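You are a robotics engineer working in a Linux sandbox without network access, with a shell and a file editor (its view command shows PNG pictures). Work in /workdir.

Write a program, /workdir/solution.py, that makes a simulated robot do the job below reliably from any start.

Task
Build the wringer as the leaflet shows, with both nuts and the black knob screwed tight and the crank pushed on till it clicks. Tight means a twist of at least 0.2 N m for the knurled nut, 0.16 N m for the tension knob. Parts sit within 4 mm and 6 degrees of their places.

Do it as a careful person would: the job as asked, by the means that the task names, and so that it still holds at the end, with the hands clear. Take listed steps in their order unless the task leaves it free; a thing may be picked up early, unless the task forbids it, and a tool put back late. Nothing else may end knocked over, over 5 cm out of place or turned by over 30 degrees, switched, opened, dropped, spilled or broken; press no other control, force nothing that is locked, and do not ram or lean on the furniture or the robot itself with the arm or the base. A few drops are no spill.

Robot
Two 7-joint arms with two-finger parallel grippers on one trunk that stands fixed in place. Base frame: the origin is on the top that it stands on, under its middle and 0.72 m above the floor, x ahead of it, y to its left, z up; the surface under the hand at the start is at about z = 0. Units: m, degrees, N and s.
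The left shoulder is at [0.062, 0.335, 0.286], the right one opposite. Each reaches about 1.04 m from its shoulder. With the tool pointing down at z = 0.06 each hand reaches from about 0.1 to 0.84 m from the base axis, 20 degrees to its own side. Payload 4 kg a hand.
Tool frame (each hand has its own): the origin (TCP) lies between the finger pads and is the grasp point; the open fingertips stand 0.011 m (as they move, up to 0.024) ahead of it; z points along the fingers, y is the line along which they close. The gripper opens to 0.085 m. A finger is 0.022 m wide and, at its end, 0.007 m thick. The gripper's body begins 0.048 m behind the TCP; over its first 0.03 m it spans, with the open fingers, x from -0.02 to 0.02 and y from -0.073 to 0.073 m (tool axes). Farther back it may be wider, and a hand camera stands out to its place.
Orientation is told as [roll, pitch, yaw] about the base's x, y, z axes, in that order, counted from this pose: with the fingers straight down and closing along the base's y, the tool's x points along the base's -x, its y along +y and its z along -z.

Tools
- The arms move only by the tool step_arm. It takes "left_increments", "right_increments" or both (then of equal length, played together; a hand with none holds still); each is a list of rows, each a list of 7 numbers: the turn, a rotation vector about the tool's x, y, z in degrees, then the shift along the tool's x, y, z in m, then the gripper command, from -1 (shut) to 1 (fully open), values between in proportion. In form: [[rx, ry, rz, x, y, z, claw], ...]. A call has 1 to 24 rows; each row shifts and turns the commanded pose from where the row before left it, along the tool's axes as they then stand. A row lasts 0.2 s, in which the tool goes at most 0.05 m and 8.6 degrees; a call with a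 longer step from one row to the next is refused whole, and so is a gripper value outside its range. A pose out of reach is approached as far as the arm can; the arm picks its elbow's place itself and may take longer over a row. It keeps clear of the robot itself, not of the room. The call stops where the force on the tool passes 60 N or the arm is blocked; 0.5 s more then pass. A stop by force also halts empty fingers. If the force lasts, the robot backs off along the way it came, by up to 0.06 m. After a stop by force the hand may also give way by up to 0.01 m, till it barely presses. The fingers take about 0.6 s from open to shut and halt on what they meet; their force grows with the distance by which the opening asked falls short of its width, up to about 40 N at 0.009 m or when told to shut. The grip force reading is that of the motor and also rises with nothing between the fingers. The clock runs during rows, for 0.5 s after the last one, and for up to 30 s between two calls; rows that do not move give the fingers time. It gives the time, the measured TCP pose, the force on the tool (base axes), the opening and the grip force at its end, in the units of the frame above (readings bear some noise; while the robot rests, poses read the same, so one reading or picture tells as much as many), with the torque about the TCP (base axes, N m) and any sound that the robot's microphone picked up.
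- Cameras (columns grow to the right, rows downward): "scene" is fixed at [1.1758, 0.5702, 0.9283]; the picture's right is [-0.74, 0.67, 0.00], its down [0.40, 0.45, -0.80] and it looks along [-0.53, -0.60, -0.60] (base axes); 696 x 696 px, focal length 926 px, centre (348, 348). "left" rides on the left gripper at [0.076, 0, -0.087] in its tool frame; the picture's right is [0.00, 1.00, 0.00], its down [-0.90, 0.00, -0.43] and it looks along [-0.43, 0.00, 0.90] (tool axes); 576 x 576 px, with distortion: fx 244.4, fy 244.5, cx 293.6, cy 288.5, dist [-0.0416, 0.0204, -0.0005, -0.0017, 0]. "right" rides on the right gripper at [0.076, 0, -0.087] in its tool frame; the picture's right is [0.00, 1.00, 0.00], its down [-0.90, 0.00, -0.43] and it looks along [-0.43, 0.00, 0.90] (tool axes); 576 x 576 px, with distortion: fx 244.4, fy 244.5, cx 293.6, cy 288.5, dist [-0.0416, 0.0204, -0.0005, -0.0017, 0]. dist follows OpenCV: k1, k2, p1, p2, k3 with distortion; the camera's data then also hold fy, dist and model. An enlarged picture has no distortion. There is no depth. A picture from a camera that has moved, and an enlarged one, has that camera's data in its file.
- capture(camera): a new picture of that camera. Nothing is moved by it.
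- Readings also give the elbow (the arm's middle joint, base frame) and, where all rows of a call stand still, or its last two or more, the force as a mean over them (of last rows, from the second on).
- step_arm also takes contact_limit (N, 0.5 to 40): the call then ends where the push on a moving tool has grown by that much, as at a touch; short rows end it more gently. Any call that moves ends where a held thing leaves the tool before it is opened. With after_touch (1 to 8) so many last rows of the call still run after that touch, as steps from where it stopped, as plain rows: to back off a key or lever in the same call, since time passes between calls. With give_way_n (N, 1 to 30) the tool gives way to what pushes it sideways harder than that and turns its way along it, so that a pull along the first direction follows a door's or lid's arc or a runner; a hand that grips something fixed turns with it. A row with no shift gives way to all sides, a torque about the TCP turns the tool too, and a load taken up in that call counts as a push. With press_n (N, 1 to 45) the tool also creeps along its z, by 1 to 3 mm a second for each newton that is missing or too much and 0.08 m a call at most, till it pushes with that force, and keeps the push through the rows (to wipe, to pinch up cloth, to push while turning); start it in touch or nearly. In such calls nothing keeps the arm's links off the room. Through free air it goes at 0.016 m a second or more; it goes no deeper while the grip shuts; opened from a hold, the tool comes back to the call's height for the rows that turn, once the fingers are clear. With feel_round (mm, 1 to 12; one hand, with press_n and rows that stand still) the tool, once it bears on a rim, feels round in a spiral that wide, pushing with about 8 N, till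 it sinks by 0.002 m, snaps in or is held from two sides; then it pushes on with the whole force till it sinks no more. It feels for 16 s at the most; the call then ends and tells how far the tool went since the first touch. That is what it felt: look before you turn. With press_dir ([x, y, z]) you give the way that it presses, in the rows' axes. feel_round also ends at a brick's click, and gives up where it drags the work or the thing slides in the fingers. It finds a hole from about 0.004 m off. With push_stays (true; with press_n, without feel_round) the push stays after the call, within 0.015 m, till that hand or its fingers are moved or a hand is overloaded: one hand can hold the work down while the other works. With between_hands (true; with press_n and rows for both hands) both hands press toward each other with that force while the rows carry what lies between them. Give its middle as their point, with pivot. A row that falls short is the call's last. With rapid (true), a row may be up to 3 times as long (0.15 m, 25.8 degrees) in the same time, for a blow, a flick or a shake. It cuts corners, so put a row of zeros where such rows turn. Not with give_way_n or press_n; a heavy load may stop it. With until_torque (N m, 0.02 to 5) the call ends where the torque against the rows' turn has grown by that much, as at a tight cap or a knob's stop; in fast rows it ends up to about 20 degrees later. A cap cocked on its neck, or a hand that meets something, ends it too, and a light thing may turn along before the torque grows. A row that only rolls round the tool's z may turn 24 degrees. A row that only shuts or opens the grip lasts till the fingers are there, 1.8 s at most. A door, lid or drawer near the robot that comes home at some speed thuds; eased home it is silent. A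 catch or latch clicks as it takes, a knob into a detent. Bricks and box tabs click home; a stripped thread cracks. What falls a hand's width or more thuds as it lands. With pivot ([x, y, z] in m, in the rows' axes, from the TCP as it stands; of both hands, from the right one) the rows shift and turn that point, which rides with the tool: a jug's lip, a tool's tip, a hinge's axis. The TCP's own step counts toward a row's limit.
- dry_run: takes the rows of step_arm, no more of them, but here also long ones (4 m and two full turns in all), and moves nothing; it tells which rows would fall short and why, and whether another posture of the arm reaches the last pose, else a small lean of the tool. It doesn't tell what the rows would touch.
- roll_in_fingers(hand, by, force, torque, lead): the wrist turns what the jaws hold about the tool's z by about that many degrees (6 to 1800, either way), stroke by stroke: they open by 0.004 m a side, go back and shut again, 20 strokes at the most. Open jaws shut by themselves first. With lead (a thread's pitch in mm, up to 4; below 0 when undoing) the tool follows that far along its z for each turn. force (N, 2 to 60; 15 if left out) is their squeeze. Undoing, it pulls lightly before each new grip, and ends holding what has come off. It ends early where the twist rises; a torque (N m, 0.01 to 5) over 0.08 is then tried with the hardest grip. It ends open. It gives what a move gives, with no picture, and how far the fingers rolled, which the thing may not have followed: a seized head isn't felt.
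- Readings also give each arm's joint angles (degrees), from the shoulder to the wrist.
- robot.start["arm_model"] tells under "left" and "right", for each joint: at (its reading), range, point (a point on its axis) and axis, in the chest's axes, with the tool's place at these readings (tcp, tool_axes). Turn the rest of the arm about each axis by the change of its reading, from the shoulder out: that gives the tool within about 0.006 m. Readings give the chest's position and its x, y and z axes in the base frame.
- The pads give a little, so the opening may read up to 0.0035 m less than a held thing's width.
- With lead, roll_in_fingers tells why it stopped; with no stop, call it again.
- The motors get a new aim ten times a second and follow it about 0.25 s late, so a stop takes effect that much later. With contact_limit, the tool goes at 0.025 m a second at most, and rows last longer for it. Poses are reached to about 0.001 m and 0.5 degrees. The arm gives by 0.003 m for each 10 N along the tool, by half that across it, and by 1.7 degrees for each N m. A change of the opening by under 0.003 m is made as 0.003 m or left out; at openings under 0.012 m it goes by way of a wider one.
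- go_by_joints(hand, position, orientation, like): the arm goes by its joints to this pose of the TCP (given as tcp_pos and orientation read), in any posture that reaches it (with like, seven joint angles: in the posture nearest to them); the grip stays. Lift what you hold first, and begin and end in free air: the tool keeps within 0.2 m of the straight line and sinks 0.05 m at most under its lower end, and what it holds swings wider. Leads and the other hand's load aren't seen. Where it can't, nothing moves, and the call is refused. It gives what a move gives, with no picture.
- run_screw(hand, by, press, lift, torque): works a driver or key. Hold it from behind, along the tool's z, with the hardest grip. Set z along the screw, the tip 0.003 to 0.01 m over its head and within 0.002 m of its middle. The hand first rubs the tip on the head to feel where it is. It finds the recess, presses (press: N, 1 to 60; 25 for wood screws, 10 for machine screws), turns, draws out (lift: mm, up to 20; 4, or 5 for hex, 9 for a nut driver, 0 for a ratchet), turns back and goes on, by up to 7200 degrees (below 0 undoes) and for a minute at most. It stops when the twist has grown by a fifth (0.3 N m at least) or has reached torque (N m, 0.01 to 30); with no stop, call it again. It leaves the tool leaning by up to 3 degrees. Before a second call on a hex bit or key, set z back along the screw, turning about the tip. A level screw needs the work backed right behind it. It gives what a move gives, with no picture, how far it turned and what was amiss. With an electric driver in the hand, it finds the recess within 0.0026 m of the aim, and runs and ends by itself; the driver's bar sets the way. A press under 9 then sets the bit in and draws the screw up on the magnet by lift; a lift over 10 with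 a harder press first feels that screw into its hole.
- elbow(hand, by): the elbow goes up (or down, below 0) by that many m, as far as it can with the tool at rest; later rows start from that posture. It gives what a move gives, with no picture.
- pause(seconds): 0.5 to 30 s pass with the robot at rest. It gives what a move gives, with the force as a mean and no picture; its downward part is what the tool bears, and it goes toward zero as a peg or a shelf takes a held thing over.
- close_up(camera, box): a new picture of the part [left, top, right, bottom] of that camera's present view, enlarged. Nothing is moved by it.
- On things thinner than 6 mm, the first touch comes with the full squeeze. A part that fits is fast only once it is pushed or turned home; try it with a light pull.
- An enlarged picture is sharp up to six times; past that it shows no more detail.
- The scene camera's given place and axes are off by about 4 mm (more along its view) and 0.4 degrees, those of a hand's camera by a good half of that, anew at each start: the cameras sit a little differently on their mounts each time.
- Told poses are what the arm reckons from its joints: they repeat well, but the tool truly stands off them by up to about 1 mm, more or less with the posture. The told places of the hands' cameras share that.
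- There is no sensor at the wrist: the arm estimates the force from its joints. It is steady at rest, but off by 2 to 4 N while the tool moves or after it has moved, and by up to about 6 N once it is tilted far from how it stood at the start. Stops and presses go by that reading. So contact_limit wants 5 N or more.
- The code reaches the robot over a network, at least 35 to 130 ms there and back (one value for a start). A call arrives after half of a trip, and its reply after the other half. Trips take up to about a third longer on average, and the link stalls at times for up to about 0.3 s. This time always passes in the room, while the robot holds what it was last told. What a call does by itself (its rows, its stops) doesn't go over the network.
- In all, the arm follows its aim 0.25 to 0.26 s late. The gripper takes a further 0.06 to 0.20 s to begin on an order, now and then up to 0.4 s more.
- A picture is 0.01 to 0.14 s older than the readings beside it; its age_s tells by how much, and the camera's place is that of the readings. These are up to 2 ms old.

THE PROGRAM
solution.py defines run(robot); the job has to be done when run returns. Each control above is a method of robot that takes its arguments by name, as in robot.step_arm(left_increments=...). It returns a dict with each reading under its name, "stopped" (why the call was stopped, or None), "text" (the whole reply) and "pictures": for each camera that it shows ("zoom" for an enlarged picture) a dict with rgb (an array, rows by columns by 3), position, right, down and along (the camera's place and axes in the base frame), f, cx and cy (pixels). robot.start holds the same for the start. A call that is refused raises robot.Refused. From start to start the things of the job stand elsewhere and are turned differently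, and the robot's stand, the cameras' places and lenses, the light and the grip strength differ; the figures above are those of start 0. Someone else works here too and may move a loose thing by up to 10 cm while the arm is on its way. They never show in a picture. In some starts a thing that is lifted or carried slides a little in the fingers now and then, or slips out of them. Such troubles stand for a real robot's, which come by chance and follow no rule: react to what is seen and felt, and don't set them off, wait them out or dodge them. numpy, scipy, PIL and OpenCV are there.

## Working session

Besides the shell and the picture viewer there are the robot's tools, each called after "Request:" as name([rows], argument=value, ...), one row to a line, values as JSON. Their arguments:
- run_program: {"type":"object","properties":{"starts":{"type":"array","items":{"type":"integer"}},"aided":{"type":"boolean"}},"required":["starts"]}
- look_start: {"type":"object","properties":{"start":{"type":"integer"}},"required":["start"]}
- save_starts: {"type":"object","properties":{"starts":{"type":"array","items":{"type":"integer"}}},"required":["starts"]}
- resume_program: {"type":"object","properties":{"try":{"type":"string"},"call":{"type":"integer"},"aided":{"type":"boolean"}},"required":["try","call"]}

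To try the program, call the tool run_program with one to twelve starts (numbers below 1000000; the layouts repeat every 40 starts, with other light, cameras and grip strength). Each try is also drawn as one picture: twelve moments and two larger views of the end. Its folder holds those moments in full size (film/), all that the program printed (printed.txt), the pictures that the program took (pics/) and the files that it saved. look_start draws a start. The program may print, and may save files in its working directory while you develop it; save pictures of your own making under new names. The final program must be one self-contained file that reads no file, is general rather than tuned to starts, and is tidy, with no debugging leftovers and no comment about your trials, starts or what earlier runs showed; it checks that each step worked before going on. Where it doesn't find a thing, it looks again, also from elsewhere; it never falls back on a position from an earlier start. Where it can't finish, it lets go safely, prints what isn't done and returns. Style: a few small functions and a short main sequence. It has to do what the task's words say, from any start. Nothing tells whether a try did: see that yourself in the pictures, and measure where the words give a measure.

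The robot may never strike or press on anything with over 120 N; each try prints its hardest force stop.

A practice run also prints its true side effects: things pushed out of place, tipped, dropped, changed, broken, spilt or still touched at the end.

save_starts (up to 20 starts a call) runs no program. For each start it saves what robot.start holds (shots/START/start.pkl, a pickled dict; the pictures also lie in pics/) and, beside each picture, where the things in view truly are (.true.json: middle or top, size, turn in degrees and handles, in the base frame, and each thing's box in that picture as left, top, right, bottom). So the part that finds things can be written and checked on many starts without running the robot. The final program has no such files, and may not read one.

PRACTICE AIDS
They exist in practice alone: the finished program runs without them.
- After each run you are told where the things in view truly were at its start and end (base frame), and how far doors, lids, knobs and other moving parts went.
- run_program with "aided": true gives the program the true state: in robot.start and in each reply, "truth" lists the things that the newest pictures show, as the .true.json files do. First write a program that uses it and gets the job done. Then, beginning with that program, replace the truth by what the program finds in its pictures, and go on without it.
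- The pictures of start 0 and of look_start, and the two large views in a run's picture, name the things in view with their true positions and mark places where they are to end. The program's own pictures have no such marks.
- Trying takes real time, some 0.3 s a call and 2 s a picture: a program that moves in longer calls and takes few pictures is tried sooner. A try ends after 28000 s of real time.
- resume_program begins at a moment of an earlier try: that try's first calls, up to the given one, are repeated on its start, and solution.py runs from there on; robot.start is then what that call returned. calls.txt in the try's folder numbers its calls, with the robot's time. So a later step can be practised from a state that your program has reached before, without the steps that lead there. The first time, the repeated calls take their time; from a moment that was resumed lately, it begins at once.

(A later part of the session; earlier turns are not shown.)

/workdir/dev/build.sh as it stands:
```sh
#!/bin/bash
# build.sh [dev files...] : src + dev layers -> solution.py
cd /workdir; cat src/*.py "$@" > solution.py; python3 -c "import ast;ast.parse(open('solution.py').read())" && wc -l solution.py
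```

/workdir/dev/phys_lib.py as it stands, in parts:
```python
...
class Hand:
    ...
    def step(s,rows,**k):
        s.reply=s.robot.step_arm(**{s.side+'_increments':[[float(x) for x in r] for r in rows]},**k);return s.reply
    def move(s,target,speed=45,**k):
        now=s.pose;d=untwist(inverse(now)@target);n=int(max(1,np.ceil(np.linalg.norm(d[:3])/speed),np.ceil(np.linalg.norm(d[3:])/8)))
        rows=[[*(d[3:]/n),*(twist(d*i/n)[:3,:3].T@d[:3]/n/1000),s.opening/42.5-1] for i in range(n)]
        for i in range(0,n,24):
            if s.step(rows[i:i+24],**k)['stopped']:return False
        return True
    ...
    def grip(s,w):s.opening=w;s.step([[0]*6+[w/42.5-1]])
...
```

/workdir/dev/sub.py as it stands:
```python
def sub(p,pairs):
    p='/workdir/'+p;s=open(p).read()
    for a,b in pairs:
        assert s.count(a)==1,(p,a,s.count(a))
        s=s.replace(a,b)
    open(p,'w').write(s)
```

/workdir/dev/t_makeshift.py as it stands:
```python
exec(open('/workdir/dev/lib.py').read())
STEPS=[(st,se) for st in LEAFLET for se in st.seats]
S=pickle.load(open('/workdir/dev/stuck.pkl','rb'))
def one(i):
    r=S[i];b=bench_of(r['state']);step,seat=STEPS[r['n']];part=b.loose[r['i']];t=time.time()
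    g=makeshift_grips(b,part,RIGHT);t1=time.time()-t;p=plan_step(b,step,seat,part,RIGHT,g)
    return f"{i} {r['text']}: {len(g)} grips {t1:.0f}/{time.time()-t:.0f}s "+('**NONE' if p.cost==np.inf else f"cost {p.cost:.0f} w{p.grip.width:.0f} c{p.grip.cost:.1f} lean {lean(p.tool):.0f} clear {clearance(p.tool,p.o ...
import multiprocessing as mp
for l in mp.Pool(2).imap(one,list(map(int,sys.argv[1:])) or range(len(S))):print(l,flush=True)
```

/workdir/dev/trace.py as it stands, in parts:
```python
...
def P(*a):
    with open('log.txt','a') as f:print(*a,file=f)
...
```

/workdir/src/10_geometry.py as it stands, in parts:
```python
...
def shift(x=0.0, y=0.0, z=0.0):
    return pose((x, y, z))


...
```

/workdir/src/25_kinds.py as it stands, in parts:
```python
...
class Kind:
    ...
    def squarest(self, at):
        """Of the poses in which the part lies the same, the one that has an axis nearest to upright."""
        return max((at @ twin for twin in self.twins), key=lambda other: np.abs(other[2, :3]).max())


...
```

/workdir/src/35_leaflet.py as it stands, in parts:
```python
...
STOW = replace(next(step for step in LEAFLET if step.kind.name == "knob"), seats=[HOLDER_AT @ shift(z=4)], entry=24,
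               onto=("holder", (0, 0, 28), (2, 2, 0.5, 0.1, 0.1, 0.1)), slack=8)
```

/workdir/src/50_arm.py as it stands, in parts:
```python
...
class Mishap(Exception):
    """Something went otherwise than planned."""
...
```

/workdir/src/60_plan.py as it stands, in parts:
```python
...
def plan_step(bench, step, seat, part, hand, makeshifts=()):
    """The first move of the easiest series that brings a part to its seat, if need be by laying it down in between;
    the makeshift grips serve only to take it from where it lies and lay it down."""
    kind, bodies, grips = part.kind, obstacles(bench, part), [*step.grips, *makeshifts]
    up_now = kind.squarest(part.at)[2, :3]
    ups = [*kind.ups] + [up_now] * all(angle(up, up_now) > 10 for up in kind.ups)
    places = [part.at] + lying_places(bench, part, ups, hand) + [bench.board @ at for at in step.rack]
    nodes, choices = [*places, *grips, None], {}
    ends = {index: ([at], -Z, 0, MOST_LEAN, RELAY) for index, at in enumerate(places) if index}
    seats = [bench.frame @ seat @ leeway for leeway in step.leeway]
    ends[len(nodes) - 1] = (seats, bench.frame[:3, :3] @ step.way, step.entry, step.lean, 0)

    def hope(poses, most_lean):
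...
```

```bash
cd /workdir && export OMP_NUM_THREADS=1 OPENBLAS_NUM_THREADS=1; cat > /tmp/e.py <<'EOF'
exec(open('/workdir/dev/sub.py').read())
sub('src/60_plan.py',[("up_now = kind.squarest(part.at)[2, :3]","up_now = (kind.squarest(part.at) if makeshifts else part.at)[2, :3]")])
EOF
python3 /tmp/e.py; python3 dev/t_plan.py '016_start*' | sed 's/\[[0-9]*s\]//g; s/ [0-9]*s$//' | sort > /tmp/after.txt; diff /tmp/before.txt /tmp/after.txt && echo same plans; timeout 400 python3 dev/t_makeshift.py 35
cat > dev/stress.py <<'EOF'

# ================================================================ DEV STRESS: drop small parts once, then force a makeshift grip
class S: step=None;drop=False;force=False;part=None
if '29027' not in os.getcwd():
    import zlib
    RNG=np.random.default_rng(zlib.crc32(os.getcwd().encode()))
    _fp2=fit_part
    def fit_part(hand,bench,step,seat,**k):
        S.step=step;S.force=False
        S.drop=step is not STOW and RNG.random()<{'fork':.6,'block':.6,'nut':.4,'knob':1,'crank':1}.get(step.kind.name,0)
        S.force=step.kind.name in('buffer','bridge','bar') and RNG.random()<.25
        _fp2(hand,bench,step,seat,**k)
    _take2=take
    def take(hand,bench,plan):
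        if plan.grip not in S.step.grips:P('  MAKESHIFT take',f'w{plan.grip.width:.0f} c{plan.grip.cost:.1f}','forced' if S.force else 'NATURAL')
        S.force=False
        _take2(hand,bench,plan)
        if S.drop:
            S.drop=False;S.force=True
            hand.move(shift(z=35)@hand.pose);hand.move(shift(RNG.uniform(-25,5) if plan.part.kind.name!='crank' else RNG.uniform(5,35),RNG.uniform(0,15))@hand.pose)
            load,hand.load=hand.load,None;hand.grip(70);hand.load,hand.lost=load,True;P('  DEV DROP');raise Mishap('dev drop')
    _ps2=plan_step
    def plan_step(bench,step,seat,part,*a):
        S.part=part;return _ps2(bench,step,seat,part,*a)
    _wt2=way_to_take
    def way_to_take(kind,at,grip,*a):
        if S.force and at is S.part.at and grip in S.step.grips:return np.inf,None
        return _wt2(kind,at,grip,*a)
EOF
dev/build.sh dev/trace.py dev/stress.py dev/full_main.py
```

```text
same plans
35 knob67 at[28.9  1.9 13.5] axis[-0.2 -0.9] by HOLDER: 40 grips 3/5s cost 24 w8 c6.2 lean 7 clear 3.4
1791 solution.py
```

Request:
run_program(starts=[29027,31023,32024,33015,34031,35008,36016], aided=true)

```text
start 29027: the program ran to its end; ended at 1458 s after 522 calls; force stops 0; side effects: none; picture: runs/027_start29027/film.png
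truly, at the start (base frame, m): drip pan middle [0.3, 0.076, 0.021], turned -17.0 degrees; drive roller middle [0.491, -0.321, 0.03], turned 180.0 degrees; pressure roller middle [0.564, -0.33, 0.03], turned 180.0 degrees; bearing fork middle [0.309, -0.132, 0.039], turned -15.0 degrees; pressure block middle [0.535, -0.121, 0.032], turned -118.0 degrees; rubber buffer middle [0.349, -0.103, 0.017], turned -87.0 degrees; bearing fork middle [0.368, -0.157, 0.039], turned -94.0 degrees; pressure block middle [0.48, -0.065, 0.032], turned 90.0 degrees; rubber buffer middle [0.434, -0.105, 0.017], turned 168.0 degrees; pressure bar middle [0.435, -0.545, 0.021], turned 180.0 degrees; bridge plate middle [0.41, -0.762, 0.021], turned 21.0 degrees; feed board middle [0.435, -0.623, 0.021], turned 180.0 degrees; knurled nut middle [0.538, 0.099, 0.017], turned -8.0 degrees; knurled nut middle [0.607, -0.106, 0.009], turned 92.0 degrees; tension knob middle [0.531, -0.002, 0.027], turned 80.0 degrees; crank middle [0.311, -0.044, 0.049], turned -180.0 degrees
truly, at the end (base frame, m): drip pan middle [0.351, -0.33, 0.037], turned -90.0 degrees; drive roller middle [0.35, -0.323, 0.094], turned 180.0 degrees; pressure roller middle [0.351, -0.33, 0.135], turned 0.0 degrees; bearing fork middle [0.35, -0.456, 0.109], turned -90.0 degrees; pressure block middle [0.35, -0.206, 0.164], turned -90.0 degrees; rubber buffer middle [0.349, -0.206, 0.171], turned 171.0 degrees; bearing fork middle [0.351, -0.205, 0.109], turned -90.0 degrees; pressure block middle [0.349, -0.456, 0.164], turned 90.0 degrees; rubber buffer middle [0.35, -0.456, 0.171], turned 140.0 degrees; pressure bar middle [0.349, -0.332, 0.183], turned 90.0 degrees; bridge plate middle [0.35, -0.33, 0.206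], turned -90.0 degrees; feed board middle [0.411, -0.33, 0.105], turned 90.0 degrees; knurled nut middle [0.373, -0.455, 0.22], turned -82.0 degrees; knurled nut middle [0.327, -0.205, 0.22], turned 97.0 degrees; tension knob middle [0.35, -0.33, 0.212], turned 152.0 degrees; crank middle [0.35, -0.15, 0.065], turned -179.0 degrees

start 31023: the program ran to its end; ended at 1947 s after 817 calls; force stops 0; side effects: none; picture: runs/027_start31023/film.png
truly, at the start (base frame, m): drip pan middle [0.398, 0.121, 0.021], turned 163.0 degrees; drive roller middle [0.541, -0.271, 0.03], turned 180.0 degrees; pressure roller middle [0.614, -0.28, 0.03], turned 180.0 degrees; bearing fork middle [0.45, -0.065, 0.039], turned 90.0 degrees; pressure block middle [0.538, -0.039, 0.032], turned 180.0 degrees; rubber buffer middle [0.632, -0.096, 0.017], turned 42.0 degrees; bearing fork middle [0.42, 0.004, 0.039], turned 82.0 degrees; pressure block middle [0.494, -0.019, 0.032], turned -7.0 degrees; rubber buffer middle [0.592, -0.045, 0.017], turned -45.0 degrees; pressure bar middle [0.485, -0.495, 0.021], turned 180.0 degrees; bridge plate middle [0.485, -0.665, 0.024], turned 180.0 degrees; feed board middle [0.485, -0.573, 0.021], turned 180.0 degrees; knurled nut middle [0.625, 0.042, 0.017], turned 81.0 degrees; knurled nut middle [0.581, 0.147, 0.017], turned 152.0 degrees; tension knob middle [0.553, 0.045, 0.036], turned 90.0 degrees; crank middle [0.361, 0.006, 0.049], turned -180.0 degrees
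truly, at the end (base frame, m): drip pan middle [0.399, -0.28, 0.037], turned 90.0 degrees; drive roller middle [0.4, -0.273, 0.094], turned 180.0 degrees; pressure roller middle [0.401, -0.282, 0.135], turned 180.0 degrees; bearing fork middle [0.4, -0.406, 0.109], turned 90.0 degrees; pressure block middle [0.4, -0.406, 0.164], turned 90.0 degrees; rubber buffer middle [0.399, -0.405, 0.171], turned 29.0 degrees; bearing fork middle [0.4, -0.155, 0.109], turned 90.0 degrees; pressure block middle [0.4, -0.155, 0.164], turned 90.0 degrees; rubber buffer middle [0.399, -0.156, 0.171], turned -68.0 degrees; pressure bar middle [0.399, -0.282, 0.183], turned 90.0 degrees; bridge plate middle [0.399, -0.281, 0.206], turned 90.0 degrees; feed board middle [0.461, -0.281, 0.105], turned -90.0 degrees; knurled nut middle [0.377, -0.155, 0.22], turned 13.0 degrees; knurled nut middle [0.423, -0.405, 0.22], turned 5.0 degrees; tension knob middle [0.399, -0.281, 0.212], turned 121.0 degrees; crank middle [0.401, -0.1, 0.065], turned -7.0 degrees
Trying again: dev drop.
Trying again: the fingers did not close on the part.
Trying again: the fork is no longer where it was.
Trying again: dev drop.
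Trying again: dev drop.
Trying again: dev drop.
Trying again: dev drop.
Trying again: dev drop.
Trying again: the right arm fell short.
Trying again: dev drop.

start 32024: the program ran to its end; ended at 1881 s after 754 calls; force stops 0; side effects: none; picture: runs/027_start32024/film.png
truly, at the start (base frame, m): drip pan middle [0.328, 0.022, 0.021], turned 178.0 degrees; drive roller middle [0.541, -0.371, 0.03], turned 180.0 degrees; pressure roller middle [0.614, -0.38, 0.03], turned 180.0 degrees; bearing fork middle [0.396, -0.179, 0.039], turned 44.0 degrees; pressure block middle [0.531, -0.179, 0.032], turned -148.0 degrees; rubber buffer middle [0.639, -0.208, 0.017], turned -35.0 degrees; bearing fork middle [0.47, -0.122, 0.039], turned 28.0 degrees; pressure block middle [0.468, -0.195, 0.032], turned -69.0 degrees; rubber buffer middle [0.61, -0.12, 0.017], turned 90.0 degrees; pressure bar middle [0.485, -0.595, 0.021], turned 180.0 degrees; bridge plate middle [0.485, -0.765, 0.024], turned 180.0 degrees; feed board middle [0.485, -0.673, 0.021], turned 180.0 degrees; knurled nut middle [0.636, 0.046, 0.017], turned 10.0 degrees; knurled nut middle [0.587, 0.06, 0.009], turned -101.0 degrees; tension knob middle [0.553, -0.055, 0.036], turned 90.0 degrees; crank middle [0.361, -0.094, 0.049], turned -180.0 degrees
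truly, at the end (base frame, m): drip pan middle [0.4, -0.381, 0.037], turned 90.0 degrees; drive roller middle [0.4, -0.373, 0.094], turned 180.0 degrees; pressure roller middle [0.401, -0.381, 0.135], turned 180.0 degrees; bearing fork middle [0.4, -0.506, 0.109], turned 90.0 degrees; pressure block middle [0.399, -0.506, 0.164], turned -90.0 degrees; rubber buffer middle [0.399, -0.256, 0.171], turned 46.0 degrees; bearing fork middle [0.4, -0.256, 0.109], turned 90.0 degrees; pressure block middle [0.4, -0.256, 0.164], turned -90.0 degrees; rubber buffer middle [0.399, -0.505, 0.171], turned 73.0 degrees; pressure bar middle [0.4, -0.381, 0.183], turned 90.0 degrees; bridge plate middle [0.4, -0.38, 0.206], turned 90.0 degrees; feed board middle [0.461, -0.381, 0.105], turned 90.0 degrees; knurled nut middle [0.423, -0.505, 0.22], turned -88.0 degrees; knurled nut middle [0.377, -0.255, 0.22], turned -19.0 degrees; tension knob middle [0.4, -0.38, 0.212], turned 137.0 degrees; crank middle [0.401, -0.2, 0.065], turned -2.0 degrees
Trying again: dev drop.
Trying again: dev drop.
Trying again: dev drop.
Trying again: dev drop.

start 33015: the program ran to its end; ended at 1838 s after 923 calls; force stops 0; side effects: wringer nut1 is still touched; picture: runs/027_start33015/film.png
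truly, at the start (base frame, m): drip pan middle [0.316, 0.062, 0.02], turned -7.0 degrees; drive roller middle [0.541, -0.321, 0.03], turned 180.0 degrees; pressure roller middle [0.614, -0.33, 0.03], turned 180.0 degrees; bearing fork middle [0.353, -0.136, 0.039], turned 32.0 degrees; pressure block middle [0.517, -0.072, 0.032], turned 76.0 degrees; rubber buffer middle [0.637, -0.143, 0.017], turned 149.0 degrees; bearing fork middle [0.519, -0.125, 0.039], turned -51.0 degrees; pressure block middle [0.423, -0.126, 0.032], turned -11.0 degrees; rubber buffer middle [0.593, -0.131, 0.017], turned 126.0 degrees; pressure bar middle [0.485, -0.545, 0.021], turned 180.0 degrees; bridge plate middle [0.485, -0.715, 0.024], turned 180.0 degrees; feed board middle [0.485, -0.623, 0.021], turned 180.0 degrees; knurled nut middle [0.486, 0.024, 0.017], turned -116.0 degrees; knurled nut middle [0.55, 0.113, 0.01], turned 164.0 degrees; tension knob middle [0.553, -0.005, 0.036], turned 90.0 degrees; crank middle [0.361, -0.044, 0.049], turned -180.0 degrees
truly, at the end (base frame, m): drip pan middle [0.4, -0.33, 0.037], turned -90.0 degrees; drive roller middle [0.4, -0.322, 0.094], turned 0.0 degrees; pressure roller middle [0.399, -0.33, 0.135], turned -180.0 degrees; bearing fork middle [0.4, -0.205, 0.109], turned -90.0 degrees; pressure block middle [0.399, -0.456, 0.164], turned 90.0 degrees; rubber buffer middle [0.398, -0.206, 0.171], turned 108.0 degrees; bearing fork middle [0.4, -0.455, 0.109], turned -90.0 degrees; pressure block middle [0.399, -0.205, 0.164], turned 90.0 degrees; rubber buffer middle [0.399, -0.455, 0.171], turned 109.0 degrees; pressure bar middle [0.397, -0.331, 0.183], turned -90.0 degrees; bridge plate middle [0.399, -0.33, 0.206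], turned 90.0 degrees; feed board middle [0.485, -0.623, 0.021], turned 180.0 degrees; knurled nut middle [0.422, -0.455, 0.22], turned 173.0 degrees; knurled nut middle [0.478, -0.45, 0.374], turned 77.0 degrees; tension knob middle [0.553, -0.005, 0.036], turned 90.0 degrees; crank middle [0.36, -0.044, 0.049], turned -180.0 degrees
Trying again: dev drop.
Trying again: the fork slipped out.
Trying again: dev drop.
Trying again: dev drop.
Trying again: the block slipped out.
Trying again: dev drop.
Trying again: the bar slipped out.
Trying again: the bar is not in its seat.
Trying again: there is no way to grip the bar.
Trying again: there is no way to grip the bar.
Trying again: there is no way to grip the bar.
Trying again: there is no way to grip the bar.
Trying again: there is no way to grip the bar.
Trying again: the robot refused (it found no way there; nothing moved).
Trying again: the robot refused (it found no way there; nothing moved).
Trying again: the robot refused (it found no way there; nothing moved).
Trying again: the robot refused (it found no way there; nothing moved).
Trying again: the robot refused (it found no way there; nothing moved).
Trying again: the robot refused (it found no way there; nothing moved).
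Trying again: the robot refused (it found no way there; nothing moved).
Trying again: the robot refused (it found no way there; nothing moved).
Trying again: the robot refused (it found no way there; nothing moved).
Trying again: the robot refused (it found no way there; nothing moved).
Trying again: the robot refused (it found no way there; nothing moved).
Trying again: the robot refused (it found no way there; nothing moved).
Stopped: the nut could not be fitted. Not done: nut, knob, feed board, crank.

start 34031: the program ran to its end; ended at 1917 s after 758 calls; force stops 0; side effects: none; picture: runs/027_start34031/film.png
truly, at the start (base frame, m): drip pan middle [0.398, 0.078, 0.021], turned 80.0 degrees; drive roller middle [0.491, -0.321, 0.03], turned 180.0 degrees; pressure roller middle [0.564, -0.33, 0.03], turned 180.0 degrees; bearing fork middle [0.549, -0.055, 0.039], turned 85.0 degrees; pressure block middle [0.312, -0.155, 0.032], turned -93.0 degrees; rubber buffer middle [0.352, -0.099, 0.017], turned 120.0 degrees; bearing fork middle [0.41, -0.064, 0.039], turned -77.0 degrees; pressure block middle [0.48, -0.065, 0.032], turned 90.0 degrees; rubber buffer middle [0.605, -0.154, 0.012], turned -111.0 degrees; pressure bar middle [0.435, -0.545, 0.021], turned 180.0 degrees; bridge plate middle [0.435, -0.715, 0.024], turned 180.0 degrees; feed board middle [0.435, -0.623, 0.021], turned 180.0 degrees; knurled nut middle [0.529, 0.086, 0.017], turned -15.0 degrees; knurled nut middle [0.578, 0.094, 0.017], turned -7.0 degrees; tension knob middle [0.503, -0.005, 0.036], turned 90.0 degrees; crank middle [0.311, -0.044, 0.049], turned -180.0 degrees
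truly, at the end (base frame, m): drip pan middle [0.351, -0.33, 0.037], turned -90.0 degrees; drive roller middle [0.35, -0.323, 0.094], turned 180.0 degrees; pressure roller middle [0.351, -0.332, 0.135], turned 180.0 degrees; bearing fork middle [0.35, -0.206, 0.109], turned 90.0 degrees; pressure block middle [0.35, -0.206, 0.164], turned -90.0 degrees; rubber buffer middle [0.349, -0.455, 0.171], turned 107.0 degrees; bearing fork middle [0.35, -0.456, 0.109], turned -90.0 degrees; pressure block middle [0.35, -0.456, 0.164], turned 90.0 degrees; rubber buffer middle [0.349, -0.206, 0.171], turned -105.0 degrees; pressure bar middle [0.349, -0.331, 0.183], turned 90.0 degrees; bridge plate middle [0.351, -0.332, 0.206], turned 90.0 degrees; feed board middle [0.411, -0.331, 0.105], turned 90.0 degrees; knurled nut middle [0.327, -0.206, 0.22], turned 60.0 degrees; knurled nut middle [0.373, -0.456, 0.22], turned -81.0 degrees; tension knob middle [0.351, -0.332, 0.212], turned -104.0 degrees; crank middle [0.351, -0.15, 0.065], turned -1.0 degrees
Trying again: dev drop.
Trying again: dev drop.
Trying again: the nut slipped out.
Trying again: dev drop.
Trying again: the fingers did not close on the part.
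Trying again: dev drop.

start 35008: the program ran to its end; ended at 602 s after 332 calls; force stops 0; side effects: wringer buffer1 is still touched; picture: runs/027_start35008/film.png
truly, at the start (base frame, m): drip pan middle [0.412, 0.113, 0.02], turned 72.0 degrees; drive roller middle [0.491, -0.321, 0.03], turned 180.0 degrees; pressure roller middle [0.564, -0.33, 0.03], turned 180.0 degrees; bearing fork middle [0.319, -0.146, 0.039], turned -150.0 degrees; pressure block middle [0.379, -0.144, 0.032], turned 117.0 degrees; rubber buffer middle [0.531, -0.13, 0.017], turned 84.0 degrees; bearing fork middle [0.557, -0.06, 0.039], turned -107.0 degrees; pressure block middle [0.48, -0.065, 0.032], turned 90.0 degrees; rubber buffer middle [0.481, -0.107, 0.017], turned 96.0 degrees; pressure bar middle [0.435, -0.545, 0.021], turned 180.0 degrees; bridge plate middle [0.402, -0.75, 0.023], turned 15.0 degrees; feed board middle [0.435, -0.623, 0.021], turned 180.0 degrees; knurled nut middle [0.605, 0.021, 0.01], turned 10.0 degrees; knurled nut middle [0.318, 0.056, 0.017], turned 177.0 degrees; tension knob middle [0.509, 0.072, 0.027], turned -179.0 degrees; crank middle [0.311, -0.044, 0.049], turned -180.0 degrees
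truly, at the end (base frame, m): drip pan middle [0.351, -0.331, 0.037], turned -90.0 degrees; drive roller middle [0.351, -0.322, 0.094], turned -180.0 degrees; pressure roller middle [0.351, -0.33, 0.136], turned 180.0 degrees; bearing fork middle [0.35, -0.205, 0.109], turned 90.0 degrees; pressure block middle [0.35, -0.205, 0.164], turned 90.0 degrees; rubber buffer middle [0.35, -0.455, 0.171], turned 59.0 degrees; bearing fork middle [0.35, -0.455, 0.109], turned -90.0 degrees; pressure block middle [0.35, -0.455, 0.164], turned 90.0 degrees; rubber buffer middle [0.479, -0.45, 0.379], turned 66.0 degrees; pressure bar middle [0.435, -0.545, 0.021], turned 180.0 degrees; bridge plate middle [0.402, -0.751, 0.023], turned 15.0 degrees; feed board middle [0.435, -0.623, 0.021], turned 180.0 degrees; knurled nut middle [0.604, 0.02, 0.009], turned 11.0 degrees; knurled nut middle [0.318, 0.056, 0.017], turned 177.0 degrees; tension knob middle [0.504, -0.005, 0.036], turned -180.0 degrees; crank middle [0.311, -0.044, 0.049], turned -180.0 degrees
solution.py:1707: UserWarning: Gimbal lock detected. Setting third angle to zero since it is not possible to uniquely determine all angles.
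  P(f'  {name} ({time.process_time()-t:.1f}s)',show(r,*a));return r
Trying again: dev drop.
Trying again: the buffer has slid too far in the fingers.
Trying again: there is no room to lay the buffer down.
Trying again: there is no room to lay the buffer down.
Trying again: there is no room to lay the buffer down.
Trying again: there is no room to lay the buffer down.
Trying again: there is no room to lay the buffer down.
Trying again: there is no room to lay the buffer down.
Trying again: there is no room to lay the buffer down.
Trying again: there is no room to lay the buffer down.
Trying again: there is no room to lay the buffer down.
Trying again: there is no room to lay the buffer down.
Trying again: there is no room to lay the buffer down.
Stopped: the buffer could not be fitted. Not done: buffer, bar, bridge, nut, nut, knob, feed board, crank.

start 36016: the program ran to its end; ended at 3681 s after 3378 calls; force stops 0; side effects: wringer nut1 on the floor; picture: runs/027_start36016/film.png
truly, at the start (base frame, m): drip pan middle [0.435, 0.105, 0.021], turned -180.0 degrees; drive roller middle [0.541, -0.271, 0.03], turned 180.0 degrees; pressure roller middle [0.614, -0.28, 0.03], turned 180.0 degrees; bearing fork middle [0.436, -0.037, 0.039], turned -61.0 degrees; pressure block middle [0.379, -0.072, 0.032], turned -164.0 degrees; rubber buffer middle [0.622, -0.096, 0.017], turned -140.0 degrees; bearing fork middle [0.501, -0.066, 0.039], turned -169.0 degrees; pressure block middle [0.53, -0.015, 0.032], turned 90.0 degrees; rubber buffer middle [0.557, -0.063, 0.017], turned 7.0 degrees; pressure bar middle [0.485, -0.495, 0.021], turned 180.0 degrees; bridge plate middle [0.457, -0.703, 0.021], turned -6.0 degrees; feed board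 middle [0.485, -0.573, 0.021], turned 180.0 degrees; knurled nut middle [0.656, 0.053, 0.009], turned 60.0 degrees; knurled nut middle [0.659, 0.115, 0.008], turned 30.0 degrees; tension knob middle [0.588, 0.1, 0.027], turned -3.0 degrees; crank middle [0.361, 0.006, 0.049], turned -180.0 degrees
truly, at the end (base frame, m): drip pan middle [0.399, -0.281, 0.037], turned 90.0 degrees; drive roller middle [0.401, -0.272, 0.094], turned 0.0 degrees; pressure roller middle [0.4, -0.281, 0.135], turned 0.0 degrees; bearing fork middle [0.4, -0.405, 0.109], turned -90.0 degrees; pressure block middle [0.4, -0.155, 0.164], turned 90.0 degrees; rubber buffer middle [0.401, -0.155, 0.171], turned -56.0 degrees; bearing fork middle [0.4, -0.155, 0.109], turned -90.0 degrees; pressure block middle [0.4, -0.406, 0.164], turned 90.0 degrees; rubber buffer middle [0.401, -0.406, 0.171], turned -22.0 degrees; pressure bar middle [0.4, -0.282, 0.183], turned 90.0 degrees; bridge plate middle [0.399, -0.28, 0.206], turned -90.0 degrees; feed board middle [0.485, -0.573, 0.021], turned 180.0 degrees; knurled nut middle [0.423, -0.405, 0.22], turned -19.0 degrees; knurled nut middle [2.377, 1.181, -0.707], turned -143.0 degrees; tension knob middle [0.554, 0.045, 0.036], turned -179.0 degrees; crank middle [0.361, 0.006, 0.049], turned -180.0 degrees
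Trying again: dev drop.
Trying again: dev drop.
Trying again: dev drop.
Trying again: no nut is to be seen.
Trying again: no nut is to be seen.
Trying again: no nut is to be seen.
Trying again: no nut is to be seen.
Trying again: no nut is to be seen.
Trying again: no nut is to be seen.
Trying again: no nut is to be seen.
Trying again: the nut is no longer where it was.
Trying again: no nut is to be seen.
Trying again: no nut is to be seen.
Trying again: no nut is to be seen.
Trying again: no nut is to be seen.
Trying again: no nut is to be seen.
Trying again: no nut is to be seen.
Trying again: the nut is no longer where it was.
Trying again: the nut is no longer where it was.
Trying again: no nut is to be seen.
Trying again: the nut is no longer where it was.
Trying again: no nut is to be seen.
Stopped: the nut could not be fitted. Not done: nut, knob, feed board, crank.
```

```bash
cd /workdir && ls && wc -l src/*.py && ls runs | tail -20
```

```text
__pycache__
dev
pics
runs
shots
solution.py
src
src_bak4
src_bak5
src_bak6
start0
tab.py
   11 src/00_head.py
  155 src/10_geometry.py
   75 src/20_parts.py
   74 src/25_kinds.py
   74 src/30_gripper.py
   91 src/35_leaflet.py
  145 src/40_views.py
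  151 src/45_search.py
  187 src/50_arm.py
  100 src/55_bench.py
  210 src/60_plan.py
  394 src/70_job.py
 1667 total
025_start18029
025_start19030
025_start20034
026_start21015
026_start22016
026_start23017
026_start24020
026_start25021
026_start26023
026_start27024
026_start28026
026_start29027
026_start30028
027_start29027
027_start31023
027_start32024
027_start33015
027_start34031
027_start35008
027_start36016
```

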